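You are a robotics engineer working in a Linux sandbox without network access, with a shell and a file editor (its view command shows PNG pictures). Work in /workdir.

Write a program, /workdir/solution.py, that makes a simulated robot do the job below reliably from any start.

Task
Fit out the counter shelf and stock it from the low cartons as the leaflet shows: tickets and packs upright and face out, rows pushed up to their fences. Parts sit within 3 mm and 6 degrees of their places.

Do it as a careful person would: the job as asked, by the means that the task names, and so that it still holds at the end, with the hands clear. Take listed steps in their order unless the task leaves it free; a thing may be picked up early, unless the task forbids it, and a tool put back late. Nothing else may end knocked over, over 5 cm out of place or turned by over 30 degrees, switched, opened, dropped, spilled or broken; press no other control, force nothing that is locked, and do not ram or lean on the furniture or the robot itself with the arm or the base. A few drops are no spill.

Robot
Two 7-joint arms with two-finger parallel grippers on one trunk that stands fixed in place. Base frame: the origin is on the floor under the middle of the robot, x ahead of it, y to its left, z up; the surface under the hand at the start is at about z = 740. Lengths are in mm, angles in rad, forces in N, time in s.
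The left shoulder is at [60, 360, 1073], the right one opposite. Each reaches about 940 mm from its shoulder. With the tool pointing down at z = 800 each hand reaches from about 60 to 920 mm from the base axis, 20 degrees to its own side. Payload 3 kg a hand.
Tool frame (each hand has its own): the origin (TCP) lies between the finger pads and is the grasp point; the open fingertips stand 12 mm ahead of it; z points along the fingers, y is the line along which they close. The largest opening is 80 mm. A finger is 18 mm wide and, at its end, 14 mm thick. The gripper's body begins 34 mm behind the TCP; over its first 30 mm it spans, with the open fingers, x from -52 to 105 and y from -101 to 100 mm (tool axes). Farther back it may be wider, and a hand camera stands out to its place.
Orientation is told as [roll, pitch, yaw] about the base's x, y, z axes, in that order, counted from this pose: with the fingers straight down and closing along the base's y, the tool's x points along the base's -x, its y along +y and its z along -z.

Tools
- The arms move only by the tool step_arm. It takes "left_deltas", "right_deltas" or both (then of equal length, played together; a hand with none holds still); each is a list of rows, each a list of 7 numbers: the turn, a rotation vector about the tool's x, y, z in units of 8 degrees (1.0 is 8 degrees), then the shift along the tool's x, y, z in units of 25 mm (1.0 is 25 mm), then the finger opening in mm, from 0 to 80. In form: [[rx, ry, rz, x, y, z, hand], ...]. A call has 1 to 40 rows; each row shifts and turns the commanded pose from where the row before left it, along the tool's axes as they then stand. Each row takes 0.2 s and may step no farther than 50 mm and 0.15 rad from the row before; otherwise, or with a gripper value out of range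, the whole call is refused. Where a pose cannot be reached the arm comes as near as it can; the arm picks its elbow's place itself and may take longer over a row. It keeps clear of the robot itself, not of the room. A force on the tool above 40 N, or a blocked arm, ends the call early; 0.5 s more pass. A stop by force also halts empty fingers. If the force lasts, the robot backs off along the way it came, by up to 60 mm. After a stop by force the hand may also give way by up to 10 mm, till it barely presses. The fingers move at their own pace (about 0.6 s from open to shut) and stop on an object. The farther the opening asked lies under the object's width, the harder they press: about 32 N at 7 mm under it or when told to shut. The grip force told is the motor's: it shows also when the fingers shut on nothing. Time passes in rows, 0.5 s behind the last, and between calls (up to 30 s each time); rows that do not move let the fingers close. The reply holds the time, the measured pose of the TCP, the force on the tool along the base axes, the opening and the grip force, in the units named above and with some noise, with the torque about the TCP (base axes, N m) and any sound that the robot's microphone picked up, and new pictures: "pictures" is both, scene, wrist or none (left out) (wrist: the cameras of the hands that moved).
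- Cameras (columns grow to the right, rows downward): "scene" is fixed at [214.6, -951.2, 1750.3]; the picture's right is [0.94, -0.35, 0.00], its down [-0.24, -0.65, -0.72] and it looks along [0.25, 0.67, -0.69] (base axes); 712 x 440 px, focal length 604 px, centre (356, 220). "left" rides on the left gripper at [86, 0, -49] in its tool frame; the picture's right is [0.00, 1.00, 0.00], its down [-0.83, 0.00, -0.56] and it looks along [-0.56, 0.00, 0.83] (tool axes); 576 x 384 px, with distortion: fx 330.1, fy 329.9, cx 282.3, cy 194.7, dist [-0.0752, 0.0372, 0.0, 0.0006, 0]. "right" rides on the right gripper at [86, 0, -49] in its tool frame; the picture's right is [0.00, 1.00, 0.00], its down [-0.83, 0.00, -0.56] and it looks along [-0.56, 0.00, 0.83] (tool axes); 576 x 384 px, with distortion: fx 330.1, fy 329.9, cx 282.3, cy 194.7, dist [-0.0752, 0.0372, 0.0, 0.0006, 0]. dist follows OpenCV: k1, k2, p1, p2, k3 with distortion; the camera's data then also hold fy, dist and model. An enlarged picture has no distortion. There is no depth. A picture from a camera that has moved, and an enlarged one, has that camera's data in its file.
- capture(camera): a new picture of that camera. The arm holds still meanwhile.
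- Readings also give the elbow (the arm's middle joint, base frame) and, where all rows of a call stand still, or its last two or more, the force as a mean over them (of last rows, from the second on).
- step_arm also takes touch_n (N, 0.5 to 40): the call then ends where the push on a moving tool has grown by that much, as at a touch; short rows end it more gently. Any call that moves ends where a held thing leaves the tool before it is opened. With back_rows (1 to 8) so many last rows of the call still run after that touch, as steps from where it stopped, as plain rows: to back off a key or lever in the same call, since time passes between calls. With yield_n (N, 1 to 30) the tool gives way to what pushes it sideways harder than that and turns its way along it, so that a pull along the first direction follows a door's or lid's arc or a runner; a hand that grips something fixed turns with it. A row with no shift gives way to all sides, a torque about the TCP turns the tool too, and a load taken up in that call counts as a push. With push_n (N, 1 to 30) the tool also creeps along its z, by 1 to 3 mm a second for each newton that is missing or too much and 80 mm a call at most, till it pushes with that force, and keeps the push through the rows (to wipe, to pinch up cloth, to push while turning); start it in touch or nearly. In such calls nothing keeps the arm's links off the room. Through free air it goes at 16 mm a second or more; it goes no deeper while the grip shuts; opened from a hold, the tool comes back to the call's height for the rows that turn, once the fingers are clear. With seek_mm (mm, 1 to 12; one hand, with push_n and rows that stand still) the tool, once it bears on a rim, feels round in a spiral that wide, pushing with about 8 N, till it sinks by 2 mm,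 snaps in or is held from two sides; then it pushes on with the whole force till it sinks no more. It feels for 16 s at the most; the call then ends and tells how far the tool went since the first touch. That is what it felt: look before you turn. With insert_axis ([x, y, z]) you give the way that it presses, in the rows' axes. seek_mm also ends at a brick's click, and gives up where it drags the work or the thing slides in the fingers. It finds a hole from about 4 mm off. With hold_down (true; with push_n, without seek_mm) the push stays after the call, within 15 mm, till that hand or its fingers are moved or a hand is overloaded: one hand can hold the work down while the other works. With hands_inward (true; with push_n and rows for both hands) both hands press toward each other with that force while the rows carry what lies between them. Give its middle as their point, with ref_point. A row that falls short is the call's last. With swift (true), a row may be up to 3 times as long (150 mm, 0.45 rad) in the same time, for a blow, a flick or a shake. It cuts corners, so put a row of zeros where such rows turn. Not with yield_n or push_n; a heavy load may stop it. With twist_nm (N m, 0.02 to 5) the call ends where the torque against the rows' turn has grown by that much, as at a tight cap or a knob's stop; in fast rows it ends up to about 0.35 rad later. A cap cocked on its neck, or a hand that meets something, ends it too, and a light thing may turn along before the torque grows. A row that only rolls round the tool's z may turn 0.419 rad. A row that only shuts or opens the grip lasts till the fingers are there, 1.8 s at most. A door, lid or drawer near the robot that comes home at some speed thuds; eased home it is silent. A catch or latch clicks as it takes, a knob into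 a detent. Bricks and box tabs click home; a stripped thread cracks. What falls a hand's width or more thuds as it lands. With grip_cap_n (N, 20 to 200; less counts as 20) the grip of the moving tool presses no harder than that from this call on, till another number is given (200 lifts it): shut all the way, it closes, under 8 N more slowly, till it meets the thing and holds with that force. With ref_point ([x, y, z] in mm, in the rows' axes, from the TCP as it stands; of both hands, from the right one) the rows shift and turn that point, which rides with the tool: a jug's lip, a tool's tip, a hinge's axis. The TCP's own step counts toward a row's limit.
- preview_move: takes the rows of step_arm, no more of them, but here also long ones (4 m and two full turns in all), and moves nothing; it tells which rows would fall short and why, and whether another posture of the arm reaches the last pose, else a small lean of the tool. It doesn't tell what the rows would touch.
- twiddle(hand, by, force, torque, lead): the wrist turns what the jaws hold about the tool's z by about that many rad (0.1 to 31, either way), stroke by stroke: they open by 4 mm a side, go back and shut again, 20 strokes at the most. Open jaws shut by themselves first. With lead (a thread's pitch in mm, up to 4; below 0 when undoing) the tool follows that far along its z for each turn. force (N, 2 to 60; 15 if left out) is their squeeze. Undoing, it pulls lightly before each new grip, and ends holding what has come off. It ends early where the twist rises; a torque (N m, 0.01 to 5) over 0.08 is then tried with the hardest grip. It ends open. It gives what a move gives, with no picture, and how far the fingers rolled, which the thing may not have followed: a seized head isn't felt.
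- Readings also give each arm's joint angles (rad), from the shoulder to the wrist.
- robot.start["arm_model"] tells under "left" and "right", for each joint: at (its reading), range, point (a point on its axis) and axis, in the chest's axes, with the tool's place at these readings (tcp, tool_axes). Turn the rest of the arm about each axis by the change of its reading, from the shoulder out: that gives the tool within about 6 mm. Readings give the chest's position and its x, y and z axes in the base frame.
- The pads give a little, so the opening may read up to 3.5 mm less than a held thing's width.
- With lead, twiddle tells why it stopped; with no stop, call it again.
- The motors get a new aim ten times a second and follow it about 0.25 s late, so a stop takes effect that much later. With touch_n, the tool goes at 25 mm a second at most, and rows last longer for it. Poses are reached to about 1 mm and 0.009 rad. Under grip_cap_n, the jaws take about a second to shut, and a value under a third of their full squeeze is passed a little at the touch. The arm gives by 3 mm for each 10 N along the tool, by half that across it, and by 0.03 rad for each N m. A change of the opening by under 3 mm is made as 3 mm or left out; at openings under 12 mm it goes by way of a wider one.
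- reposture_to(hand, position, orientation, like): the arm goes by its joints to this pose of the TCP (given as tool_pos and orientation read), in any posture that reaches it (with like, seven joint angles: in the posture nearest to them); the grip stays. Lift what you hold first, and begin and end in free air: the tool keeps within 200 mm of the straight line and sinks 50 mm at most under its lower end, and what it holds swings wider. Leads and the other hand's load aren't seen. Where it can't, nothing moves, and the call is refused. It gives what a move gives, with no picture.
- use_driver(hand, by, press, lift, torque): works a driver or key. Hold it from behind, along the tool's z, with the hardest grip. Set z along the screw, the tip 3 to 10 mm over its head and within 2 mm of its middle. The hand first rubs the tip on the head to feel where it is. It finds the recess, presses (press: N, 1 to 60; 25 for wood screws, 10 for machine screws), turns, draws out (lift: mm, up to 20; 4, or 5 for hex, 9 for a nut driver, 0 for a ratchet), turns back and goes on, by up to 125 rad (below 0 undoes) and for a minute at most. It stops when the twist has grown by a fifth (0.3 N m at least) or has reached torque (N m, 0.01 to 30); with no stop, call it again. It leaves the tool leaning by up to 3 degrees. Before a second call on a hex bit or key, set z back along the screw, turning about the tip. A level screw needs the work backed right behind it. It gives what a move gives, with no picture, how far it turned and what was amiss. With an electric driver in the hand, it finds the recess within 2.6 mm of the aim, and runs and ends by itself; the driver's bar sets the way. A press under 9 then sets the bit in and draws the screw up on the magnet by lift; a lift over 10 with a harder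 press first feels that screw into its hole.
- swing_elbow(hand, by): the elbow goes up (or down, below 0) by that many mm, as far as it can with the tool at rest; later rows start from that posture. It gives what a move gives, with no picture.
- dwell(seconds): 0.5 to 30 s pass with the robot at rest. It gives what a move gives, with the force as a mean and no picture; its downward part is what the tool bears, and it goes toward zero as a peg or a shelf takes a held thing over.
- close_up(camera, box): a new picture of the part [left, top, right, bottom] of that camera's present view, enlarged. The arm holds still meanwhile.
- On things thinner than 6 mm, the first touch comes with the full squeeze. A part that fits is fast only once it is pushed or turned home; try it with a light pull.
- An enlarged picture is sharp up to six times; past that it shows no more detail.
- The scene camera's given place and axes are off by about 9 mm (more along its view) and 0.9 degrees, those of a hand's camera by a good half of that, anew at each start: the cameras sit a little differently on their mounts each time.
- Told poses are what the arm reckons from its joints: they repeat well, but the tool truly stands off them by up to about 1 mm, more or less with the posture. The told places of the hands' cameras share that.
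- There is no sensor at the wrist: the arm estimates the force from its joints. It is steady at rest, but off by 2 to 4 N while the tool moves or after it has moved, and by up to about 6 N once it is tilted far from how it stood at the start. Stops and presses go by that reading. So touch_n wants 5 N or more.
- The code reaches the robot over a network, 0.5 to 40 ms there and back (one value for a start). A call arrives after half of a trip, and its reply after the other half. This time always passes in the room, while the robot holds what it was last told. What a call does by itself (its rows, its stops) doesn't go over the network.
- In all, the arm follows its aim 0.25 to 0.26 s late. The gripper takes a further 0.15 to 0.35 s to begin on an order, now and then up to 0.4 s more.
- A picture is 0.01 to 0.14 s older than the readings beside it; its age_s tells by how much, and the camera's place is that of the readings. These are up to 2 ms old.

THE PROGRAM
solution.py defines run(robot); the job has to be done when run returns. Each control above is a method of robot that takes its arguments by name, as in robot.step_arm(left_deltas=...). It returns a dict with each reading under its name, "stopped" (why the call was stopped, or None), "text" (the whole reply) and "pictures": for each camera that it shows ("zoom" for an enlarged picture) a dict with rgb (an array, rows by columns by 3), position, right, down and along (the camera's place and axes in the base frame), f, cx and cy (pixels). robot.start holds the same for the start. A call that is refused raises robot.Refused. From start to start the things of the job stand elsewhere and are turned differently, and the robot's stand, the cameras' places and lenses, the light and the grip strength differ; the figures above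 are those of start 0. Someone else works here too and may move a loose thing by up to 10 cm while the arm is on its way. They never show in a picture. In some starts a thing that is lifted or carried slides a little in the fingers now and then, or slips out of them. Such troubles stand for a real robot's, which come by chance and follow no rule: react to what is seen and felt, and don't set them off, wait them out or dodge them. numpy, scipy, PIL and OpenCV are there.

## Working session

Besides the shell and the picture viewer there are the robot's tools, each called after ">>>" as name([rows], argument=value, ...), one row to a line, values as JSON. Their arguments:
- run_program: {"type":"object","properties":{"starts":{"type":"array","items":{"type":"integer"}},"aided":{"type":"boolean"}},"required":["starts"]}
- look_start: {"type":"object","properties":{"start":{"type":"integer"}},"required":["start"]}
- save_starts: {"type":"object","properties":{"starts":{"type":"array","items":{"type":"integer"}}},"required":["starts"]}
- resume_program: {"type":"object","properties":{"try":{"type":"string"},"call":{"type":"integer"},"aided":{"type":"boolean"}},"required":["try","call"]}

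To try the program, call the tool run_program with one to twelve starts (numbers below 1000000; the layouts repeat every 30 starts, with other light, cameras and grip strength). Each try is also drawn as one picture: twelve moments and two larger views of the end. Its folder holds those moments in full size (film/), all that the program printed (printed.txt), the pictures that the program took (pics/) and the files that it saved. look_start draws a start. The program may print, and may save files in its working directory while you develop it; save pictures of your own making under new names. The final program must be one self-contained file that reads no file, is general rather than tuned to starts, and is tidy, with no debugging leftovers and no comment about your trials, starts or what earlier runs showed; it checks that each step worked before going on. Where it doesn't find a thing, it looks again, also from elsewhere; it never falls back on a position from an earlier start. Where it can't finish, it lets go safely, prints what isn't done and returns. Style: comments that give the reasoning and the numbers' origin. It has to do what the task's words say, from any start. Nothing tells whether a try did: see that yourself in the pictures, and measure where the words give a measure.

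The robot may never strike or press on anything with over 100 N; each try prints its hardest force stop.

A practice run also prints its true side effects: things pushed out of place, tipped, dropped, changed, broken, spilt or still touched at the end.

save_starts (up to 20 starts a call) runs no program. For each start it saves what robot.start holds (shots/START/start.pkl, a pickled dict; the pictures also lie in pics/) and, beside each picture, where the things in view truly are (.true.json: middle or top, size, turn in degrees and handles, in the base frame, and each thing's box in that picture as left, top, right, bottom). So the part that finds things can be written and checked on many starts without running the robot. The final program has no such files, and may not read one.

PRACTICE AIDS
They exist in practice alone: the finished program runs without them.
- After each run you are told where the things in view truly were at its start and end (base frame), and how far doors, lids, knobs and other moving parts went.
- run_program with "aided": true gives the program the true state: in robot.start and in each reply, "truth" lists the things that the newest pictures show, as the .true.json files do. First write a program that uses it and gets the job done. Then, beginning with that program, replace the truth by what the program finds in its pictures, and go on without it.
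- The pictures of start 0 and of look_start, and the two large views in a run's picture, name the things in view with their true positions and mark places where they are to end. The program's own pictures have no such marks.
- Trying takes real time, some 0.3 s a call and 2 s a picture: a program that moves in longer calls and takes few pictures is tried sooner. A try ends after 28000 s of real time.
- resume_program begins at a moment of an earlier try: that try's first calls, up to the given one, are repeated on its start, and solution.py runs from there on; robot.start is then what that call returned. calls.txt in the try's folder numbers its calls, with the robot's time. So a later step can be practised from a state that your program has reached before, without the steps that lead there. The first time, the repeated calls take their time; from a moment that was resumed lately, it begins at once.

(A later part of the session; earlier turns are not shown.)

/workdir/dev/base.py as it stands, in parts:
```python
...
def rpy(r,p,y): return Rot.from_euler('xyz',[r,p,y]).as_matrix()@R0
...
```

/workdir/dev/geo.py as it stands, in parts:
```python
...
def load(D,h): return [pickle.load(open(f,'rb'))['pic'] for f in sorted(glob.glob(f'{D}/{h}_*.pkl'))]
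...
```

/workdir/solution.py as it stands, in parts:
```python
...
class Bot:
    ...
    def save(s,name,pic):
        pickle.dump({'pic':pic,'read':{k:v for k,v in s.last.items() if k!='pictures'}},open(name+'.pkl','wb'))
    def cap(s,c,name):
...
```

>>> run_program(starts=[11,16,20], aided=true)

```text
start 11: the program ran to its end; ended at 93 s after 90 calls; force stops 0; side effects: none; picture: runs/007_start11/film.png
truly, at the start (base frame, mm): lane divider middle [517.0, 238.0, 774.0], turned -93.0 degrees; lane divider middle [507.0, 38.0, 774.0], turned -93.0 degrees; lane divider middle [548.0, 236.0, 774.0], turned -93.0 degrees; lane divider middle [538.0, 36.0, 774.0], turned -93.0 degrees; long front fence middle [488.0, 288.0, 767.0], turned -93.0 degrees; blue price ticket middle [443.0, 16.0, 771.0], turned -93.0 degrees; short front fence middle [481.0, 139.0, 767.0], turned -93.0 degrees; yellow price ticket middle [456.0, 266.0, 771.0], turned -93.0 degrees; long front fence middle [473.0, -10.0, 767.0], turned -93.0 degrees; purple price ticket middle [450.0, 141.0, 771.0], turned -93.0 degrees; lavender wipes pack middle [593.0, 481.0, 787.0], turned -76.0 degrees; pocket wipes pack middle [654.0, 495.0, 777.0], turned -79.0 degrees; travel wipes pack middle [716.0, 508.0, 776.0], turned -76.0 degrees; lavender wipes pack middle [777.0, 522.0, 787.0], turned 102.0 degrees; pocket wipes pack middle [838.0, 536.0, 777.0], turned -75.0 degrees; travel wipes pack middle [533.0, -187.0, 776.0], turned -92.0 degrees
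truly, at the end (base frame, mm): lane divider middle [517.0, 238.0, 774.0], turned -93.0 degrees; lane divider middle [507.0, 38.0, 774.0], turned -93.0 degrees; lane divider middle [548.0, 236.0, 774.0], turned -93.0 degrees; lane divider middle [538.0, 36.0, 774.0], turned -93.0 degrees; long front fence middle [488.0, 288.0, 767.0], turned -93.0 degrees; blue price ticket middle [443.0, 16.0, 771.0], turned -93.0 degrees; short front fence middle [481.0, 139.0, 767.0], turned -93.0 degrees; yellow price ticket middle [456.0, 266.0, 771.0], turned -93.0 degrees; long front fence middle [473.0, -10.0, 767.0], turned -93.0 degrees; purple price ticket middle [450.0, 141.0, 771.0], turned -93.0 degrees; lavender wipes pack middle [593.0, 481.0, 787.0], turned -76.0 degrees; pocket wipes pack middle [654.0, 495.0, 777.0], turned -79.0 degrees; travel wipes pack middle [716.0, 508.0, 776.0], turned -76.0 degrees; lavender wipes pack middle [777.0, 522.0, 787.0], turned 102.0 degrees; pocket wipes pack middle [838.0, 536.0, 777.0], turned -75.0 degrees; travel wipes pack middle [533.0, -187.0, 776.0], turned -92.0 degrees
58.8
  still [633.2, 95.5, 899.9] [-0.003, 0.0, 1.518] [2.3, 0.6, 0.0] 59.9
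right [680.6 -54.7 835. ] -> [680.0, -54.0, 834.9] [0.005, 0.005, -0.054] F [0.3, 0.7, 0.8] w 80.1 0.1 J [0.407, 0.733, 0.058, 1.618, -0.045, 0.796, 0.538] None 62.9
  still [680.2, -54.3, 835.2] [0.004, 0.005, -0.051] [0.4, 0.6, 0.6] 63.6
  still [680.2, -54.3, 835.2] [0.004, 0.005, -0.051] [0.4, 0.5, 0.6] 64.8
  still [680.2, -54.3, 835.2] [0.004, 0.005, -0.051] [0.4, 0.5, 0.6] 65.9
  still [680.2, -54.3, 835.2] [0.004, 0.005, -0.051] [0.3, 0.6, 0.6] 67.0
right [688.5  95.1 835. ] -> [688.4, 95.2, 833.8] [-0.005, 0.0, -0.052] F [0.4, 0.9, -0.3] w 80.1 0.0 J [0.59, 1.045, 0.063, 1.047, -0.066, 1.054, 0.707] None 68.6
  still [689.3, 94.7, 834.0] [-0.005, 0.0, -0.052] [0.4, 0.7, 0.0] 69.3
  step 0.3 [688.8, 94.9, 833.9] [-0.005, 0.0, -0.052] [0.2, 0.5, 0.0] 70.1
  step 0.3 [688.5, 95.0, 834.3] [-0.005, 0.0, -0.052] [0.3, 0.7, 0.1] 70.8
  step 0.3 [688.5, 95.0, 834.2] [-0.005, 0.0, -0.052] [0.3, 0.7, 0.2] 71.6
  step -0.3 [688.5, 95.0, 834.2] [-0.005, 0.0, -0.052] [0.3, 0.8, 0.2] 72.3
  step -0.3 [688.5, 95.0, 834.2] [-0.005, 0.0, -0.052] [0.3, 0.7, 0.2] 73.0
  step -0.3 [689.5, 94.4, 834.3] [-0.005, 0.0, -0.052] [0.4, 0.5, 0.5] 73.8
  step 1 [688.9, 96.1, 834.4] [-0.005, 0.0, -0.052] [0.7, -0.2, 0.2] 74.5
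  step -1 [689.0, 94.5, 834.0] [-0.005, 0.0, -0.052] [0.9, 0.1, 0.0] 75.2
right [606.7  24.3 850. ] -> [606.3, 25.3, 850.4] [-0.005, -0.002, 1.52] F [0.4, 0.2, 0.3] w 80.1 0.0 J [0.293, 0.675, 0.361, 1.733, -0.319, 0.785, -0.712] None 78.2
  still [606.4, 25.1, 849.9] [-0.004, -0.002, 1.515] [0.5, -0.2, 0.1] 78.9
right [608.7   6.1 900. ] -> [609.1, 6.8, 899.8] [-0.009, 0.0, -1.354] F [0.4, 0.5, -0.2] w 80.1 0.2 J [0.721, 0.543, -0.148, 1.763, 0.105, 0.852, 1.878] None 83.7
  still [609.3, 6.6, 899.7] [-0.009, 0.0, -1.351] [0.3, 0.3, -0.2] 84.4
right [601.4  56.6 900. ] -> [601.2, 55.3, 901.4] [-0.003, 0.492, -0.056] F [2.1, 0.0, 0.7] w 80.1 0.0 J [0.452, 0.892, 0.192, 1.136, 0.143, 1.522, 0.625] None 87.0
  still [601.3, 55.2, 900.9] [-0.005, 0.492, -0.061] [2.0, 0.0, 0.3] 87.7
right [533.5 100.2 930. ] -> [534.1, 100.3, 929.2] [0.003, -0.199, -0.052] F [0.4, 1.1, 0.2] w 80.1 0.0 J [0.756, 0.442, 0.042, 1.878, -0.255, 0.703, 1.028] None 89.3
  still [533.6, 101.1, 929.3] [0.003, -0.197, -0.05] [0.1, 1.1, 0.3] 90.0
right [ 380 -400 1100] -> [379.9, -400.0, 1099.1] [0.007, -0.003, -0.003] F [1.0, 1.3, -0.4] w 80.1 0.2 J [0.307, -0.806, -0.37, 2.663, -0.272, 1.257, 0.133] None 93.2

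start 16: the program ran to its end; ended at 90 s after 90 calls; force stops 0; side effects: none; picture: runs/007_start16/film.png
truly, at the start (base frame, mm): lane divider middle [344.0, 145.0, 774.0], turned -86.0 degrees; lane divider middle [357.0, -54.0, 774.0], turned -86.0 degrees; lane divider middle [374.0, 147.0, 774.0], turned -86.0 degrees; lane divider middle [388.0, -52.0, 774.0], turned -86.0 degrees; long front fence middle [309.0, 192.0, 767.0], turned -86.0 degrees; blue price ticket middle [297.0, -84.0, 771.0], turned -86.0 degrees; short front fence middle [320.0, 43.0, 767.0], turned -86.0 degrees; yellow price ticket middle [280.0, 166.0, 771.0], turned -86.0 degrees; long front fence middle [330.0, -105.0, 767.0], turned -86.0 degrees; purple price ticket middle [289.0, 41.0, 771.0], turned -86.0 degrees; lavender wipes pack middle [341.0, 452.0, 787.0], turned -104.0 degrees; pocket wipes pack middle [402.0, 435.0, 777.0], turned -107.0 degrees; travel wipes pack middle [463.0, 418.0, 776.0], turned -104.0 degrees; lavender wipes pack middle [523.0, 401.0, 787.0], turned 74.0 degrees; pocket wipes pack middle [584.0, 384.0, 777.0], turned -103.0 degrees; travel wipes pack middle [304.0, -281.0, 776.0], turned -89.0 degrees
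truly, at the end (base frame, mm): lane divider middle [344.0, 145.0, 774.0], turned -86.0 degrees; lane divider middle [357.0, -54.0, 774.0], turned -86.0 degrees; lane divider middle [374.0, 147.0, 774.0], turned -86.0 degrees; lane divider middle [388.0, -52.0, 774.0], turned -86.0 degrees; long front fence middle [309.0, 192.0, 767.0], turned -86.0 degrees; blue price ticket middle [297.0, -84.0, 771.0], turned -86.0 degrees; short front fence middle [320.0, 43.0, 767.0], turned -86.0 degrees; yellow price ticket middle [280.0, 166.0, 771.0], turned -86.0 degrees; long front fence middle [330.0, -105.0, 767.0], turned -86.0 degrees; purple price ticket middle [289.0, 41.0, 771.0], turned -86.0 degrees; lavender wipes pack middle [341.0, 452.0, 787.0], turned -104.0 degrees; pocket wipes pack middle [402.0, 435.0, 777.0], turned -107.0 degrees; travel wipes pack middle [463.0, 418.0, 776.0], turned -104.0 degrees; lavender wipes pack middle [523.0, 406.0, 787.0], turned 72.0 degrees; pocket wipes pack middle [584.0, 384.0, 777.0], turned -103.0 degrees; travel wipes pack middle [304.0, -281.0, 776.0], turned -89.0 degrees
.7, 17.1, 900.0] [0.003, -0.002, 1.642] [2.4, 0.5, -0.4] 58.5
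right [ 541.8 -124.9  835. ] -> [542.4, -124.8, 835.0] [0.002, -0.002, 0.07] F [0.3, 1.6, 0.3] w 79.9 0.1 J [0.349, 0.37, 0.098, 2.271, -0.072, 0.501, 0.435] None 61.4
  still [541.9, -124.9, 835.5] [0.002, -0.003, 0.073] [1.0, 1.3, 0.5] 62.1
  still [541.9, -124.9, 835.5] [0.002, -0.003, 0.073] [1.1, 1.2, 0.5] 63.2
  still [541.9, -124.9, 835.5] [0.002, -0.003, 0.073] [0.9, 1.1, 0.5] 64.3
  still [541.9, -124.9, 835.5] [0.002, -0.003, 0.073] [1.0, 1.2, 0.4] 65.4
right [531.3  24.7 835. ] -> [531.4, 25.2, 834.2] [-0.007, 0.002, 0.068] F [0.9, -1.0, -0.9] w 79.9 0.1 J [0.564, 0.531, 0.124, 1.988, -0.113, 0.635, 0.695] None 66.7
  still [531.5, 24.9, 834.4] [-0.003, 0.0, 0.07] [1.1, -0.7, -0.4] 67.4
  step 0.3 [531.5, 24.9, 834.5] [-0.003, 0.0, 0.07] [1.2, -0.8, -0.4] 68.2
  step 0.3 [531.2, 26.0, 834.7] [-0.003, 0.0, 0.07] [0.7, -1.0, -0.6] 68.9
  step 0.3 [531.3, 25.9, 834.6] [-0.003, 0.0, 0.07] [0.7, -1.0, -0.6] 69.6
  step -0.3 [531.3, 25.9, 834.6] [-0.003, 0.0, 0.07] [0.8, -0.9, -0.5] 70.3
  step -0.3 [531.6, 24.9, 834.4] [-0.003, 0.0, 0.07] [0.3, -0.2, 0.1] 71.0
  step -0.3 [531.6, 25.0, 834.5] [-0.003, 0.0, 0.07] [0.3, -0.4, 0.0] 71.7
  step 1 [531.0, 26.0, 834.7] [-0.003, 0.0, 0.07] [0.4, -0.8, -0.3] 72.4
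  step -1 [531.4, 24.9, 834.6] [-0.003, 0.0, 0.07] [0.2, -0.5, -0.5] 73.1
right [458.7 -55.6 850. ] -> [459.4, -55.9, 850.5] [-0.003, 0.002, 1.639] F [2.1, 1.5, -1.5] w 79.9 0.0 J [0.182, 0.288, 0.443, 2.388, -0.262, 0.506, -0.801] None 76.0
  still [459.4, -55.5, 850.4] [-0.002, 0.003, 1.635] [2.0, 1.4, -1.3] 76.7
right [463.  -73.3 900. ] -> [462.4, -73.2, 901.1] [-0.005, 0.003, -1.236] F [1.4, -1.2, -2.4] w 79.9 0.0 J [0.492, 0.122, 0.124, 2.412, -0.017, 0.613, 1.866] None 81.5
  still [462.5, -73.3, 901.0] [-0.005, 0.004, -1.232] [1.4, -1.3, -2.5] 82.2
right [449.5 -24.1 900. ] -> [449.9, -24.3, 899.8] [0.0, 0.497, 0.079] F [1.8, 0.5, -0.4] w 79.9 0.1 J [0.342, 0.386, 0.302, 2.004, 0.159, 1.199, 0.48] None 84.7
  still [450.1, -24.3, 899.7] [0.0, 0.498, 0.073] [1.9, 0.5, -0.4] 85.4
right [376.9  10.9 930. ] -> [376.1, 11.0, 929.7] [-0.002, -0.204, 0.072] F [1.2, -1.5, -0.2] w 79.9 0.0 J [0.532, 0.005, 0.347, 2.517, -0.318, 0.499, 1.077] None 86.9
  still [376.1, 11.1, 929.7] [-0.002, -0.201, 0.072] [0.8, -1.3, -0.3] 87.6
right [ 380 -400 1100] -> [378.6, -399.8, 1098.9] [0.005, -0.002, 0.0] F [1.5, 0.7, -0.6] w 79.9 0.0 J [0.234, -0.792, -0.309, 2.669, -0.225, 1.248, 0.086] None 90.2

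start 20: the program ran to its end; ended at 90 s after 90 calls; force stops 0; side effects: none; picture: runs/007_start20/film.png
truly, at the start (base frame, mm): lane divider middle [360.0, 32.0, 774.0], turned -90.0 degrees; lane divider middle [362.0, -168.0, 774.0], turned -90.0 degrees; lane divider middle [391.0, 32.0, 774.0], turned -90.0 degrees; lane divider middle [393.0, -168.0, 774.0], turned -90.0 degrees; long front fence middle [329.0, 81.0, 767.0], turned -90.0 degrees; blue price ticket middle [300.0, -193.0, 771.0], turned -90.0 degrees; short front fence middle [330.0, -68.0, 767.0], turned -90.0 degrees; yellow price ticket middle [298.0, 57.0, 771.0], turned -90.0 degrees; long front fence middle [331.0, -217.0, 767.0], turned -90.0 degrees; purple price ticket middle [299.0, -68.0, 771.0], turned -90.0 degrees; lavender wipes pack middle [341.0, 309.0, 787.0], turned -89.0 degrees; pocket wipes pack middle [404.0, 308.0, 777.0], turned -92.0 degrees; travel wipes pack middle [467.0, 308.0, 776.0], turned -89.0 degrees; lavender wipes pack middle [530.0, 307.0, 787.0], turned 89.0 degrees; pocket wipes pack middle [593.0, 306.0, 777.0], turned -88.0 degrees; travel wipes pack middle [345.0, -397.0, 776.0], turned -87.0 degrees
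truly, at the end (base frame, mm): lane divider middle [360.0, 32.0, 774.0], turned -90.0 degrees; lane divider middle [362.0, -168.0, 774.0], turned -90.0 degrees; lane divider middle [391.0, 32.0, 774.0], turned -90.0 degrees; lane divider middle [393.0, -168.0, 774.0], turned -90.0 degrees; long front fence middle [329.0, 81.0, 767.0], turned -90.0 degrees; blue price ticket middle [300.0, -193.0, 771.0], turned -90.0 degrees; short front fence middle [330.0, -68.0, 767.0], turned -90.0 degrees; yellow price ticket middle [298.0, 57.0, 771.0], turned -90.0 degrees; long front fence middle [331.0, -217.0, 767.0], turned -90.0 degrees; purple price ticket middle [299.0, -68.0, 771.0], turned -90.0 degrees; lavender wipes pack middle [341.0, 309.0, 787.0], turned -89.0 degrees; pocket wipes pack middle [404.0, 308.0, 777.0], turned -92.0 degrees; travel wipes pack middle [467.0, 308.0, 776.0], turned -89.0 degrees; lavender wipes pack middle [530.0, 307.0, 787.0], turned 89.0 degrees; pocket wipes pack middle [593.0, 306.0, 777.0], turned -88.0 degrees; travel wipes pack middle [345.0, -397.0, 776.0], turned -87.0 degrees
.9
right [ 539.5 -251.   835. ] -> [540.5, -250.9, 836.0] [0.0, -0.009, -0.002] F [-0.3, 0.9, 0.7] w 79.9 0.1 J [0.176, 0.276, 0.044, 2.428, -0.033, 0.431, 0.248] None 60.9
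  still [540.8, -251.4, 835.5] [0.0, -0.009, 0.002] [-0.6, 1.2, 0.6] 61.6
  still [540.8, -251.4, 835.6] [0.0, -0.009, 0.002] [-0.6, 1.1, 0.5] 62.7
  still [540.8, -251.4, 835.6] [0.0, -0.009, 0.002] [-0.5, 1.2, 0.5] 63.8
  still [540.8, -251.4, 835.6] [0.0, -0.009, 0.002] [-0.6, 1.0, 0.6] 65.0
right [ 539.5 -101.   835. ] -> [539.2, -101.0, 834.8] [-0.003, 0.005, 0.0] F [0.0, -0.7, 0.0] w 79.9 0.0 J [0.394, 0.389, 0.096, 2.234, -0.075, 0.527, 0.548] None 66.3
  still [539.1, -100.8, 834.8] [-0.002, 0.003, 0.002] [-0.2, -0.1, 0.1] 67.0
  step 0.3 [539.1, -100.9, 834.8] [-0.002, 0.003, 0.002] [-0.2, -0.1, 0.0] 67.8
  step 0.3 [538.3, -100.4, 834.6] [-0.002, 0.003, 0.002] [0.6, 0.0, 0.6] 68.5
  step 0.3 [538.3, -100.4, 834.6] [-0.002, 0.003, 0.002] [0.6, 0.1, 0.6] 69.2
  step -0.3 [538.3, -100.4, 834.6] [-0.002, 0.003, 0.002] [0.4, 0.1, 0.6] 70.0
  step -0.3 [538.3, -100.4, 834.6] [-0.002, 0.003, 0.002] [0.4, 0.1, 0.8] 70.7
  step -0.3 [539.0, -101.0, 834.7] [-0.002, 0.003, 0.002] [0.0, 0.3, 0.1] 71.4
  step 1 [538.3, -99.5, 834.7] [-0.002, 0.003, 0.002] [-0.6, -0.8, -0.5] 72.1
  step -1 [538.6, -101.0, 834.5] [-0.002, 0.005, 0.002] [0.0, 0.2, 0.6] 72.8
right [ 461.5 -176.   850. ] -> [461.7, -175.5, 850.8] [-0.003, -0.003, 1.571] F [0.9, -0.5, -0.2] w 79.9 0.1 J [0.035, 0.141, 0.375, 2.595, -0.124, 0.414, -1.051] None 75.8
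  still [462.1, -175.7, 850.9] [-0.004, -0.003, 1.565] [0.6, 0.2, -0.1] 76.5
right [ 464.5 -194.   900. ] -> [464.8, -193.4, 898.9] [-0.004, 0.002, -1.302] F [0.2, 0.1, -0.7] w 79.9 0.0 J [0.164, -0.012, 0.227, 2.601, 0.009, 0.557, 1.686] None 81.3
  still [464.6, -193.5, 899.1] [-0.003, 0.002, -1.297] [0.7, 0.2, -0.4] 82.0
right [ 454.5 -144.   900. ] -> [453.8, -144.4, 900.1] [-0.004, 0.505, 0.0] F [-0.6, -1.0, 0.7] w 79.9 0.1 J [0.145, 0.234, 0.286, 2.218, 0.15, 1.164, 0.347] None 84.5
  still [453.8, -144.5, 899.9] [-0.005, 0.504, -0.005] [-0.2, -1.1, 0.7] 85.3
right [ 384.5 -104.   930. ] -> [385.5, -104.9, 929.9] [0.004, -0.206, 0.0] F [0.6, -0.7, -0.6] w 79.9 0.0 J [0.236, -0.227, 0.476, 2.777, -0.07, 0.408, 0.771] None 87.0
  still [385.4, -104.8, 929.7] [0.003, -0.202, 0.002] [0.4, -0.6, -0.4] 87.8
right [ 380 -400 1100] -> [378.9, -399.3, 1099.9] [0.005, -0.002, 0.005] F [0.7, 0.3, 0.2] w 79.9 0.1 J [0.051, -0.763, -0.15, 2.67, -0.105, 1.23, -0.03] None 89.9
```

```bash
cd /workdir; python3 dev/geo.py runs/007_start* | grep -v -e deckb -e coarse; for d in runs/007_start* runs/006*; do python3 - $d <<'E'
import pickle,glob,numpy as np,sys
sys.path.insert(0,'dev')
from base import *
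np.set_printoptions(precision=2,suppress=True,linewidth=200)
for h in ['left','right']:
  A=[];b=[];E=[]
  for f in sorted(glob.glob(f'{sys.argv[1]}/{h}_[1-9].pkl')):
    d=pickle.load(open(f,'rb')); p=d['pic']; r=d['read']
    R=rpy(*r[h+'_orientation']); t=np.array(r[h+'_tool_pos'])
    A.append(np.c_[R,np.eye(3)]); b.append(p['position']-t); a=R.T@p['along']; E.append([np.arctan2(-a[0],a[2])*1e3,*(1e3*R.T@p['right'])[[0,2]]])
  A=np.vstack(A);b=np.concatenate(b);x=np.linalg.lstsq(A,b)[0]; print(h,x,np.std(A@x-b).round(2),np.mean(E,0),np.std(E,0))
E
done
```

```text
left [-1.213 -2.063  0.194] [ 0.067  0.259 -0.295] [  1.202  -5.543 768.872   0.054] dv [0.051 0.071 0.054 0.346 0.299 0.2  ]
   g1=56.05 g2=204.26 gw=5.22 r0=-8.22 r1=-4.35 rl=121701254.24 rz=0.18 hu=-27.39 hv=130.13 hl=43.95 hw=5.18 hil=40.82 hiw=2.10 hz=-2.83 bloom=0.12 fs=-0.0017 ox=-0.05 oy=-0.41 D=149.43
right [ 2.86 -3.05  3.07] [0.523 0.406 0.16 ] [  0.719  -6.639 767.725   0.052] dv [0.064 0.087 0.13  0.297 0.165 0.155]
   g1=56.04 g2=204.20 gw=5.24 r0=-8.24 r1=-4.33 rl=3560141068.21 rz=0.21 hu=-27.39 hv=130.12 hl=43.93 hw=5.18 hil=40.87 hiw=2.11 hz=-2.89 bloom=0.26 fs=-0.0020 ox=0.03 oy=-0.22 D=149.43
left [ 1.325 -4.992  7.545] [-0.552  0.288  0.29 ] [ 15.185 -24.835 768.255  -0.07 ] dv [0.059 0.061 0.065 0.187 0.145 0.248]
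   g1=55.90 g2=203.63 gw=5.13 r0=-8.16 r1=-4.26 rl=-10716347173.72 rz=0.14 hu=-27.24 hv=129.77 hl=43.84 hw=5.19 hil=40.71 hiw=2.05 hz=-2.97 bloom=0.20 fs=0.0004 ox=0.00 oy=0.22 D=149.22
right [-2.219 -1.21  -9.831] [-0.139 -0.072 -0.152] [ 15.989 -25.868 767.418  -0.069] dv [0.084 0.058 0.09  0.327 0.171 0.201]
   g1=55.98 g2=203.97 gw=5.30 r0=-8.13 r1=-4.34 rl=-58209708.06 rz=0.11 hu=-27.27 hv=129.97 hl=43.82 hw=5.11 hil=40.81 hiw=2.12 hz=-3.06 bloom=0.24 fs=-0.0006 ox=-0.11 oy=-0.05 D=149.32
left [ 2.602 -3.785 -5.17 ] [ 0.372 -0.054 -0.365] [  1.11   -6.161 768.24   -0.001] dv [0.07  0.042 0.062 0.179 0.263 0.35 ]
   g1=56.01 g2=203.89 gw=5.22 r0=-8.14 r1=-4.31 rl=-392612.60 rz=0.07 hu=-27.27 hv=129.99 hl=43.86 hw=5.11 hil=40.80 hiw=2.11 hz=-3.05 bloom=0.28 fs=-0.0018 ox=-0.02 oy=-0.21 D=149.47
right [-2.687 -1.575 -7.85 ] [0.035 0.235 0.473] [  2.87   -4.836 768.169   0.004] dv [0.215 0.369 0.295 0.672 0.52  0.641]
   g1=56.20 g2=204.85 gw=5.21 r0=-8.15 r1=-4.24 rl=-171429.87 rz=0.04 hu=-27.34 hv=130.47 hl=44.05 hw=5.18 hil=40.97 hiw=2.10 hz=-3.11 bloom=0.20 fs=-0.0023 ox=0.28 oy=-1.07 D=150.26
left [ 85.93  -0.04 -48.82   0.61  -0.49   0.5 ] 0.17 [596.61  -0.95   0.38] [1.   0.58 0.88]
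right [ 86.     0.09 -48.32  -0.07  -0.77   0.38] 0.13 [596.25  -0.92   0.18] [0.81 0.58 0.91]
left [ 86.03  -0.06 -49.28   0.43   1.2    0.24] 0.15 [597.97   0.03   0.03] [0.72 0.41 0.87]
right [ 86.07   0.01 -48.94   0.99   0.21  -0.3 ] 0.11 [597.67   0.29   0.62] [0.68 0.55 0.54]
left [ 85.93   0.13 -49.08  -1.39   0.13   0.54] 0.1 [597.8   -0.21   0.97] [0.88 0.67 1.32]
right [ 86.02   0.04 -49.4   -0.35   0.93  -0.84] 0.12 [597.63  -0.04   1.04] [1.51 0.5  0.77]
left [ 85.95   0.01 -49.12  -0.83   0.16   0.34] 0.14 [597.99   0.4   -0.21] [0.51 0.67 0.68]
right [ 86.23  -0.05 -48.86  -0.06   0.68  -0.14] 0.11 [597.61   0.43  -0.27] [0.73 0.56 1.18]
```

```bash
cd /workdir; mkdir -p src
cat > src/10_base.py <<'E'
import cv2
import numpy as np
from scipy.ndimage import gaussian_filter1d, map_coordinates
from scipy.optimize import least_squares
from scipy.spatial.transform import Rotation

# ---------------------------------------------------------------- geometry

UP = np.array([0.0, 0.0, 1.0])


class Frame:
    """A rigid placement: an origin, and a matrix whose columns are its axes."""

    def __init__(self, origin=(0, 0, 0), axes=None):
        self.origin = np.array(origin, float)
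        self.axes = np.eye(3) if axes is None else np.array(axes, float)

    @staticmethod
    def at(x=0.0, y=0.0, z=0.0, yaw=0.0, pitch=0.0, roll=0.0):
        return Frame((x, y, z), Rotation.from_euler("xyz", [roll, pitch, yaw]).as_matrix())

    @staticmethod
    def twist(six):
        """From a shift and a rotation vector."""
        return Frame(six[:3], Rotation.from_rotvec(six[3:]).as_matrix())

    def __matmul__(self, other):
        return Frame(self(other.origin), self.axes @ other.axes)

    def __call__(self, points):
        return np.asarray(points, float) @ self.axes.T + self.origin

    def inverse(self):
        return Frame(-self.origin @ self.axes, self.axes.T)

    def shifted(self, by):
        return Frame(self.origin + by, self.axes)

    def at_height(self, z):
        return Frame([*self.origin[:2], z], self.axes)

    @property
    def yaw(self):
        return np.arctan2(self.axes[1, 0], self.axes[0, 0])


def wrap(angle, period=2 * np.pi):
    return (angle + period / 2) % period - period / 2


def unit(vectors):
    return vectors / (np.linalg.norm(vectors, axis=-1, keepdims=True) + 1e-12)


def hidden(eye, points, boxes):
    """Which points lie behind one of the boxes (frame, half sizes), seen from the eye."""
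    behind = np.zeros(len(points), bool)
    for frame, half in boxes:
        into = frame.inverse()
        start = into(eye)
        way = into(points) - start + 1e-9
        a, b = (-np.array(half) - start) / way, (np.array(half) - start) / way
        enter, leave = np.minimum(a, b).max(1), np.maximum(a, b).min(1)
        behind |= (enter < leave) & (enter < 1) & (leave > 0)
    return behind


class Trouble(Exception):
    """A step did not work out; the text says how."""


# ---------------------------------------------------------------- the robot

FINGERS_DOWN = Frame(axes=np.diag([-1.0, 1.0, -1.0]))   # the tool at roll = pitch = yaw = 0
CAMERA_LEAN = 0.5975                                     # of the hand camera, toward the fingers
CAMERA = Frame([86, 0, -49], np.transpose([[0, 1, 0],
                                           [-np.cos(CAMERA_LEAN), 0, -np.sin(CAMERA_LEAN)],
                                           [-np.sin(CAMERA_LEAN), 0, np.cos(CAMERA_LEAN)]]))
ROW_MM, ROW_RAD, MAX_ROWS = 45.0, 0.14, 40               # a little under step_arm's limits


def hand(x, y, z, yaw=0.0, pitch=0.0, roll=0.0):
    """A tool pose, with its angles counted as the robot tells them."""
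    return Frame.at(x, y, z, yaw, pitch, roll) @ FINGERS_DOWN


class Picture:
    """A hand camera's picture. Its pose is the told one, corrected by the arm's mount."""

    def __init__(self, data, arm):
        self.arm, self.width = arm, arm.width
        self.rgb = np.asarray(data["rgb"], np.float32)
        self.grey = self.rgb.mean(2)
        axes = np.transpose([data["right"], data["down"], data["along"]])
        self.told = Frame(data["position"], Rotation.from_matrix(axes).as_matrix())
        self.tool = self.told @ CAMERA.inverse()
        self.focal = np.array([data["f"], data.get("fy", data["f"])])
        self.centre = np.array([data["cx"], data["cy"]]) - 0.5   # told from the pixel's corner
        self.dist = data.get("dist", np.zeros(5))
        self.size = np.array(self.grey.shape[::-1])

    @property
    def eye(self):
        return self.told(self.arm.mount[:3])

    def project(self, points, mount=None):
        """Pixels of points; those outside the lens's field land far off the picture."""
        camera = self.told @ Frame.twist(self.arm.mount if mount is None else mount)
        q = camera.inverse()(points)
        depth = np.maximum(q[..., 2], 1e-3)
        x, y = np.clip(q[..., 0] / depth, -3, 3), np.clip(q[..., 1] / depth, -3, 3)
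        k1, k2, p1, p2, k3 = self.dist
        r = np.minimum(x * x + y * y, 2.0)
        k = 1 + r * (k1 + r * (k2 + r * k3))
        bent = np.stack([x * k + 2 * p1 * x * y + p2 * (r + 2 * x * x),
                         y * k + 2 * p2 * x * y + p1 * (r + 2 * y * y)], -1)
        return self.centre + self.focal * bent

    def inside(self, pixels, margin=0):
        return np.all((pixels >= margin) & (pixels <= self.size - 1 - margin), -1)

    def fingers(self):
        """Boxes round this hand's own fingers, which hide what is behind them."""
        return [(self.tool @ Frame([0, side * (self.width / 2 + 16), -12]), (15, 20, 28))
                for side in (-1, 1)]

    def sample(self, image, points):
        """The image's values at a grid of points in the room, and which of them are in view."""
        pixels = self.project(points).astype(np.float32)
        values = cv2.remap(image, pixels[..., 0], pixels[..., 1], cv2.INTER_LINEAR,
                           borderMode=cv2.BORDER_REPLICATE)
        return values, self.inside(pixels)


class Arm:
    """One arm, moved to poses in the base frame."""

    def __init__(self, robot, name):
        self.robot, self.name = robot, name
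        self.side = 1 if name == "left" else -1
        self.reply = robot.start
        self.opening = 80.0
        self.mount = np.zeros(6)     # how the camera sits off its told pose
        self.shelf = None            # the shelf's frame as this arm reckons it
        self.bias = Frame()
        self.picture(robot.start["pictures"][name])

    def read(self, what):
        return np.array(self.reply[f"{self.name}_{what}"], float)

    @property
    def width(self):
        return float(self.read("grip_width"))

    @property
    def force(self):
        return self.read("contact_force")

    @property
    def pose(self):
        roll, pitch, yaw = self.read("orientation")
        told = hand(*self.read("tool_pos"), yaw, pitch, roll)
        return Frame(told.origin + self.bias.origin, self.bias.axes @ told.axes)

    def picture(self, data):
        # The tool's readings stand off the camera's by a steady millimetre or so. Everything is
        # measured by camera, so the readings are brought into line with it.
        picture, pose = Picture(data, self), self.pose
        self.bias = Frame(self.bias.origin + picture.tool.origin - pose.origin,
                          picture.tool.axes @ pose.axes.T @ self.bias.axes)
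        return picture

    def look(self):
        """A picture after a short rest, since pictures are a little older than their pose."""
        self.step([[0.0] * 6], pictures="wrist")
        return self.picture(self.reply["pictures"][self.name])

    def step(self, rows, **options):
        """Plays rows at the present opening; returns why they were stopped, or None."""
        rows = [[float(v) for v in row] + [float(self.opening)] for row in rows]
        for first in range(0, len(rows), MAX_ROWS):
            deltas = {f"{self.name}_deltas": rows[first:first + MAX_ROWS]}
            self.reply = self.robot.step_arm(**deltas, **options)
            if self.reply["stopped"]:
                break
        return self.reply["stopped"]

    def angles(self, pose):
        """Roll, pitch and yaw; the yaw is cut where the wrist's joint has its stop."""
        roll, pitch, yaw = Rotation.from_matrix((pose @ FINGERS_DOWN).axes).as_euler("xyz")
        middle = -self.side * 1.0
        return np.array([roll, pitch, middle + wrap(yaw - middle)])

    def rows(self, start, poses, pace=ROW_MM):
        """Rows along straight lines from start through the poses, pace mm at most each."""
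        rows, last = [], start
        for goal in poses:
            origin, angles = last.origin, self.angles(last)
            shift, turn = goal.origin - origin, self.angles(goal) - angles
            count = int(max(np.linalg.norm(shift) / pace, np.abs(turn).sum() / ROW_RAD)) + 1
            for share in np.arange(1, count + 1) / count:
                pose = hand(*(origin + share * shift), *(angles + share * turn)[::-1])
                step = last.inverse() @ pose
                rows.append([*Rotation.from_matrix(step.axes).as_rotvec(degrees=True) / 8,
                             *step.origin / 25])
                last = pose
        return rows

    def feel(self, *poses, pace=ROW_MM, **options):
        """Moves through the poses; returns whether something stopped it."""
        return bool(self.step(self.rows(self.pose, poses, pace), **options))

    def move(self, *poses, pace=ROW_MM):
        """Moves through free air, and checks that it got there."""
        if self.feel(*poses, pace=pace):
            raise Trouble(f"the {self.name} arm was stopped: {self.reply['stopped']}")
        if np.linalg.norm(self.pose.origin - poses[-1].origin) > 6:
            raise Trouble(f"the {self.name} arm does not reach {poses[-1].origin.round()}")

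    def grip(self, opening, **options):
        self.opening = opening
        self.step([[0.0] * 6] * 2, **options)


E
cat > src/20_shelf.py <<'E'
# ---------------------------------------------------------------- the shelf
# Its frame: the origin is the middle of the deck's front edge, x runs to the back wall and y
# to the left. The sizes are those of the shelf itself, triangulated from hand camera pictures.

BENCH_Z = 740.0
DECK_Z = 768.0
DECK_DEPTH, SHELF_HALF = 150.0, 213.0
GROOVES, GROOVE_HALF = (204.0, 56.0, -56.0, -204.0), 2.6
LANES = (130.0, 0.0, -130.0)
RAIL = (-8.2, -4.3)                       # the pale front rail; the fences go in just behind it
HOLDER_X, HOLDER_Z = -27.3, -3.0          # middle of a ticket holder's mouth
HOLDER_OUTER, HOLDER_INNER = (5.15, 43.85), (2.1, 40.8)
WALL_HEIGHT = 58.0
PLAN_MM = 2.0                             # size of a pixel in views from above


def shelf_edges():
    """Points along the shelf's sharp top edges, the way from bright to dark at each, and
    whether the wall under that edge is pale, so that it can be mistaken for the top."""
    points, normals, pale = [], [], []

    def rectangle(x0, x1, y0, y1, z, is_pale, sign=1, sides=4):
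        for a, b, normal in [((x0, y0), (x0, y1), (-1, 0)), ((x1, y0), (x1, y1), (1, 0)),
                             ((x0, y0), (x1, y0), (0, -1)), ((x0, y1), (x1, y1), (0, 1))][:sides]:
            if a[0] == b[0] == DECK_DEPTH:      # in the back wall's shade
                continue
            count = max(1, int(np.hypot(*np.subtract(a, b)) / 4))
            for point in np.linspace(a, b, count + 2)[1:-1]:
                points.append([*point, z])
                normals.append([sign * normal[0], sign * normal[1], 0])
                pale.append(is_pale)

    for left, right, lane in zip(GROOVES, GROOVES[1:], LANES):
        span = (right + GROOVE_HALF, left - GROOVE_HALF)
        rectangle(0, DECK_DEPTH, *span, 0, False)
        rectangle(*RAIL, *span, 0, True, sides=2)
        for (dx, dy), sign in ((HOLDER_OUTER, 1), (HOLDER_INNER, -1)):
            rectangle(HOLDER_X - dx, HOLDER_X + dx, lane - dy, lane + dy, HOLDER_Z, True, sign)
    return np.array(points), np.array(normals, float), np.array(pale)


EDGE_POINTS, EDGE_NORMALS, EDGE_PALE = shelf_edges()


def shelf_shade(x, y):
    """The bare shelf's rough brightness from above."""
    shade = np.where((x > -34) & (x < DECK_DEPTH + 6) & (abs(y) < SHELF_HALF), 0.25, 0.5)
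    shade[(x > RAIL[1]) & (x < DECK_DEPTH + 6) & (abs(y) < GROOVES[0] + GROOVE_HALF)] = 0.05
    for left, right in zip(GROOVES, GROOVES[1:]):
        shade[(x > 0) & (x < DECK_DEPTH) & (y > right + GROOVE_HALF) & (y < left - GROOVE_HALF)] = 0.33
    shade[(x > RAIL[0]) & (x < RAIL[1]) & (abs(y) < SHELF_HALF)] = 0.75
    for lane in LANES:
        for (dx, dy), value in ((HOLDER_OUTER, 0.75), (HOLDER_INNER, 0.15)):
            shade[(abs(x - HOLDER_X) < dx) & (abs(y - lane) < dy)] = value
    return shade.astype(np.float32)


def grid(xs, ys, z=0.0):
    x, y = np.meshgrid(xs, ys, indexing="ij")
    return np.stack([x, y, np.full(x.shape, z)], -1)


def band_pass(image):
    return cv2.GaussianBlur(image, (0, 0), 0.8) - cv2.GaussianBlur(image, (0, 0), 3)


def match_shelf(picture, guess, reach, yaws, scales):
    """Slides the shelf's pattern over the picture, laid flat at the deck's height round the
    guess. The scale is searched too, because the camera may sit off along its view.
    Returns the correlation, points of the shelf and the pixels where they are seen."""
    xs = np.arange(-90 - reach, 210 + reach, PLAN_MM)
    ys = np.arange(-260 - reach, 260 + reach, PLAN_MM)
    plan, seen = picture.sample(picture.grey, guess(grid(xs, ys)))
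    seen = cv2.erode(seen.astype(np.float32), np.ones((9, 9)))
    plan = np.tanh(band_pass(plan) / 12) * seen
    fine = grid(np.arange(-90.5, 209, 1.0), np.arange(-260.5, 259, 1.0))
    best = (-1.0,)
    for yaw in yaws:
        for scale in scales:
            local = Frame.at(yaw=-yaw)(fine) / scale
            pattern = band_pass(cv2.resize(shelf_shade(local[..., 0], local[..., 1]), None,
                                           fx=1 / PLAN_MM, fy=1 / PLAN_MM,
                                           interpolation=cv2.INTER_AREA))
            pattern /= np.linalg.norm(pattern)
            _, score, _, (j, i) = cv2.minMaxLoc(cv2.matchTemplate(plan, pattern, cv2.TM_CCORR))
            if score > best[0]:
                best = (score, i, j, yaw, scale, pattern)
    score, i, j, yaw, scale, pattern = best
    window = np.s_[i:i + pattern.shape[0], j:j + pattern.shape[1]]
    score /= np.linalg.norm(plan[window]) * np.linalg.norm(pattern * seen[window]) + 1e-9
    found = guess @ Frame.at(i * PLAN_MM - reach, j * PLAN_MM - reach, 0, yaw)
    points = grid(np.linspace(-30, 140, 6), np.linspace(-200, 200, 11)).reshape(-1, 3)
    pixels = picture.project(found(points * scale))
    keep = picture.inside(pixels)
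    return score, points[keep], pixels[keep]


def edge_profiles(picture, image, points, along, outward, reach):
    """The image's slope across modelled edges, reach pixels to either side. Returns the edges'
    pixels, their outward normals in the picture, the offsets and the slopes at them."""
    pixels = picture.project(points)
    tangent = unit(picture.project(points + 0.5 * along) - pixels)
    normal = tangent[:, ::-1] * [-1, 1]
    normal *= np.sign(np.sum((picture.project(points + 0.5 * outward) - pixels) * normal, 1))[:, None]
    offsets = np.arange(-reach - 3, reach + 3.01, 0.25)
    where = (pixels[:, None, None] + normal[:, None, None] * offsets[:, None, None]
             + tangent[:, None, None] * np.array([-1.0, 0, 1])[:, None])
    profile = map_coordinates(image, [where[..., 1], where[..., 0]], order=1, mode="nearest")
    slope = 4 * gaussian_filter1d(profile.mean(2), 3, axis=1, order=1)
    within = abs(offsets) <= reach
    return pixels, normal, offsets[within], slope[:, within]


def peaks(offsets, values):
    """Each row's highest value and its place between the samples; 0 if it lies at an end."""
    rows, top = np.arange(len(values)), values.argmax(1)
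    k = np.clip(top, 1, len(offsets) - 2)
    a, b, c = values[rows, k - 1], values[rows, k], values[rows, k + 1]
    between = np.clip(0.5 * (a - c) / np.minimum(a - 2 * b + c, -1e-9), -1, 1)
    return offsets[k] + between * (offsets[1] - offsets[0]), np.where(top == k, b, 0)


def trace_shelf(picture, shelf, reach, boxes=()):
    """Finds the shelf's edges near where they are expected: (points, pixels, normals)."""
    points, outward = shelf(EDGE_POINTS), EDGE_NORMALS @ shelf.axes.T
    pixels, normal, offsets, slope = edge_profiles(
        picture, picture.grey, points, np.cross(outward, UP), outward, reach)
    offset, strength = peaks(offsets, -slope)
    # A pale wall that shows only a few pixels wide would blur into the top and shift its edge.
    facing = np.sum((picture.eye - points) * outward, 1) > 0
    wall = abs(np.sum((picture.project(points - 8 * UP) - pixels) * normal, 1))
    good = (picture.inside(pixels, 6) & (strength > 3) & ~(EDGE_PALE & facing & (wall < 5))
            & ~hidden(picture.eye, points, [*picture.fingers(), *boxes]))
    return EDGE_POINTS[good], (pixels + normal * offset[:, None])[good], normal[good]


def tempered(misses, scale):
    """Residuals whose squares give Cauchy's loss, so that false edges count for little."""
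    return np.sign(misses) * np.sqrt(np.log1p((misses / scale) ** 2))


MOUNT_SPREAD = np.array([4, 4, 9, 0.008, 0.008, 0.008])   # the stated play of a camera's mount


def fit_mount(arm, misses):
    """Fits the arm's camera mount and its shelf frame so that misses(mount, shelf, bleed)
    vanish. Bleed is how many pixels bright faces spread into dark ones."""
    def residuals(x):
        return np.concatenate([misses(x[:6], Frame.at(*x[6:10]), x[10]), x[:6] / MOUNT_SPREAD,
                               [(x[8] - DECK_Z) / 0.5, (x[10] - 0.2) / 0.2]])

    start = [*arm.mount, *arm.shelf.origin, arm.shelf.yaw, 0.2]
    x = least_squares(residuals, start, x_scale=[*MOUNT_SPREAD, 4, 4, 4, 0.01, 1]).x
    arm.mount, arm.shelf, arm.bleed = x[:6], Frame.at(*x[6:10]), x[10]


def fit_matches(arm, matches):
    fit_mount(arm, lambda mount, shelf, _: np.concatenate(
        [(picture.project(shelf(points), mount) - pixels).ravel() / 6
         for picture, points, pixels in matches]))


def fit_edges(arm, pictures):
    """Refines mount and shelf on the edges; returns the worst picture's median miss (pixels)."""
    for reach in (5, 3, 2):
        traces = [(picture, *trace_shelf(picture, arm.shelf, reach)) for picture in pictures]

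        def misses(mount, shelf, bleed):
            return [np.sum((picture.project(shelf(points), mount) - pixels) * normals, 1) + bleed
                    for picture, points, pixels, normals in traces]

        fit_mount(arm, lambda *x: 0.4 * tempered(np.concatenate(misses(*x)), 0.2 * reach))
    return max(np.median(abs(miss)) if len(miss) > 40 else np.inf
               for miss in misses(arm.mount, arm.shelf, arm.bleed))


def shelf_in(picture, boxes):
    """The shelf's frame as one close picture shows it. This takes out what the arm's reckoning
    is off by in its present posture."""
    arm, shelf = picture.arm, picture.arm.shelf
    spread = np.array([0.8, 0.8, 0.5, 0.002])
    pivot = Frame(picture.tool.origin)

    def moved(x):
        return pivot @ Frame.at(*x) @ pivot.inverse() @ arm.shelf

    for reach in (5, 2):
        points, pixels, normals = trace_shelf(picture, shelf, reach, boxes)

        def residuals(x):
            miss = np.sum((picture.project(moved(x)(points)) - pixels) * normals, 1) + arm.bleed
            return np.concatenate([0.6 * tempered(miss, 0.25 * reach), x / spread])

        shelf = moved(least_squares(residuals, np.zeros(4), x_scale=spread).x)
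    return shelf


def calibrate(arm):
    """Finds the bare shelf, and from views of it at several turns of the wrist finds how the
    hand's camera sits: an error of the mount turns with the hand, the shelf does not."""
    side = arm.side
    for x, y in ((430, 200), (520, 120), (340, 260)):
        arm.move(hand(x, 40 + side * y, 1130, pitch=0.2))
        picture = arm.look()
        arm.shelf = Frame.at(x + 100, 40, DECK_Z)
        score, *match = match_shelf(picture, arm.shelf, 260, np.radians(np.arange(-12, 13, 1.5)),
                                    np.arange(0.955, 1.05, 0.015))
        if score > 0.35:
            break
    else:
        raise Trouble("the shelf was not found")
    matches = [(picture, *match)]
    fit_matches(arm, matches)
    for view in (hand(0, side * 150, 910, side * 1.1), hand(50, side * 100, 900),
                 hand(-10, side * 110, 910, pitch=0.45), hand(10, side * 60, 880, -side * 1.57)):
        arm.move(arm.shelf.at_height(0) @ view)
        picture = arm.look()
        score, *match = match_shelf(picture, arm.shelf, 30, np.radians([-1.5, -0.75, 0, 0.75, 1.5]),
                                    np.arange(0.955, 1.05, 0.015))
        if score > 0.25:
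            matches.append((picture, *match))
            fit_matches(arm, matches)
    if len(matches) < 4 or fit_edges(arm, [match[0] for match in matches]) > 0.6:
        raise Trouble(f"the {arm.name} camera could not be calibrated on the shelf")


E
cat > dev/debug.py <<'E'

# ---- development wrapper (not part of the final program)
import pickle as _pk, time as _tm
np.set_printoptions(precision=2, suppress=True, linewidth=200)
_LOG = []
def log(*a):
    if not _LOG: _LOG.append(open('log.txt', 'w'))
    print(*a, file=_LOG[0], flush=True)
class Spy:
    def __init__(s, robot):
        s.r = robot; s.start = robot.start; s.Refused = robot.Refused; s.n = 0; s.truth = robot.start.get('truth')
    def __getattr__(s, name):
        f = getattr(s.r, name)
        def g(**k):
            r = f(**k); s.n += 1
            if r.get('truth'): s.truth = r['truth']
            if name == 'step_arm':
                for h in ('left', 'right'):
                    if h + '_deltas' in k:
                        o = {a: b for a, b in k.items() if 'deltas' not in a}
                        extra = [l for l in r['text'].split('\n') if not l.startswith(('left_', 'right_', 'chest', 'clock', 'left joints', 'right joints'))]
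                        log(f"   #{s.n} t{r['clock']} {h[0]} n{len(k[h+'_deltas'])} {r[h+'_tool_pos']} {r[h+'_orientation']} F{r[h+'_contact_force']} w{r[h+'_grip_width']}/{k[h+'_deltas'][-1][6]:.0f} g{r[h+'_grip_force']}", o or '', ' '.join(extra)[:230])
            return r
        return g
_look = Arm.look
def _look2(self):
    p = _look(self); keep(p); return p
def keep(p, data=None):
    a = p.arm
    data = dict(data or a.reply['pictures'][a.name]); data['rgb'] = None
    _pk.dump(dict(pic=data, arm=a.name, mount=a.mount, bleed=getattr(a, 'bleed', 0.2), shelf=a.shelf and (a.shelf.origin, a.shelf.axes), truth=a.robot.truth,
                  read={k: v for k, v in a.reply.items() if k not in ('pictures', 'text', 'truth')}), open(f'p{a.robot.n:03d}.pkl', 'wb'))
Arm.look = _look2
E
cat > dev/exp1.py <<'E'
def run(robot):
    robot=Spy(robot); L,R=Arm(robot,'left'),Arm(robot,'right')
    def park(a): a.move(a.pose.at_height(max(a.pose.origin[2],950)),hand(380,40+a.side*450,1050,-a.side*0.8))
    park(R)
    for a in (L,R):
        calibrate(a); log(a.name,a.mount*[1,1,1,1e3,1e3,1e3],a.shelf.origin,a.shelf.yaw*1e3,a.bleed)
        if a is L: park(a)
    T=[t for t in robot.start['truth']]
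    f=[t for t in T if t['name'].startswith('short')][0]['centre']
    R.move(hand(f[0]+60,f[1],1000,0,0.5975)); R.look()
    R.move(hand(f[0]+10,f[1],1000,0,0.3)); R.look()
    jobs=[(R,T[3],(75,-204,0)),(R,T[1],(75,-56,0)),(L,T[2],(75,56,0)),(L,T[0],(75,204,0)),(L,T[4],(-2.1,130,1)),(L,T[6],(-2.1,0,1)),(R,T[8],(-2.1,-130,1)),
          (R,T[9],(HOLDER_X,-130,1)),(L,T[7],(HOLDER_X,0,1)),(L,T[5],(HOLDER_X,130,1))]
    cur=R
    for a,t,(u,v,across) in jobs:
        if a is not cur: park(cur); cur=a
        t=min([x for x in robot.truth if x['name']==t['name']]+[dict(t,far=150)],key=lambda x:np.linalg.norm(np.subtract(x['centre'],t['centre']))+x.get('far',0))
        log('==',t['name'],a.name,t['centre'],t['yaw'])
        top=t['foot_top_z'][1]; H=t['size'][2]; yaw=np.radians(t['yaw']+90)-a.side*np.pi/2
        off=10 if t['size'][0]>120 else 0
        g=hand(*t['centre'][:2],top-7,yaw)@Frame([off,0,0])
        a.opening=22
        a.move(a.pose.at_height(max(a.pose.origin[2],870)),g.at_height(870),g.at_height(top+45)); a.look()
        a.move(g.at_height(top+16)); a.feel(g,touch_n=8); a.grip(0); a.look()
        a.move(a.pose.shifted([0,0,15]),pace=8); a.move(a.pose.at_height(880))
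        mouth=HOLDER_Z if u==HOLDER_X else 0
        tgt=hand(u,v,mouth+H-7,-across*a.side*np.pi/2)@Frame([off,0,0])
        a.move((a.shelf@tgt).at_height(880),(a.shelf@tgt).shifted([0,0,12]))
        p=a.look(); sh=shelf_in(p,[(p.tool@Frame([-off,0,H/2-7]),(t['size'][0]/2+2,4,H/2+2))])
        log('local',sh(tgt.origin)-a.shelf(tgt.origin),1e3*(sh.yaw-a.shelf.yaw))
        r=robot.close_up(camera=a.name,box=[96,0,480,256]); keep(p,r['pictures']['zoom'])
        goal=sh@tgt
        a.move(goal.shifted([0,0,7]));a.move(goal.shifted([0,0,3]))
        log('err',(goal.inverse()@a.pose).origin)
        a.feel(goal.shifted([0,0,-16]),touch_n=6,pace=2)
        e=(goal.inverse()@a.pose).origin; log('touch',e)
        if e[2]<4:
            a.step([[0]*6]*3,push_n=8,seek_mm=3); e=(goal.inverse()@a.pose).origin; log('seek',e)
        a.grip(16); a.move(a.pose.shifted([0,0,50])); a.look()
        log('truth',[(x['name'],a.shelf.inverse()(x['centre']),x['yaw'],x['tilt'],x['foot_top_z']) for x in robot.truth if np.linalg.norm(np.subtract(x['centre'],goal.origin)[:2])<22])
    park(cur)
E
cat src/10_base.py src/20_shelf.py dev/debug.py dev/exp1.py > solution.py
```

```text
(no output)
```

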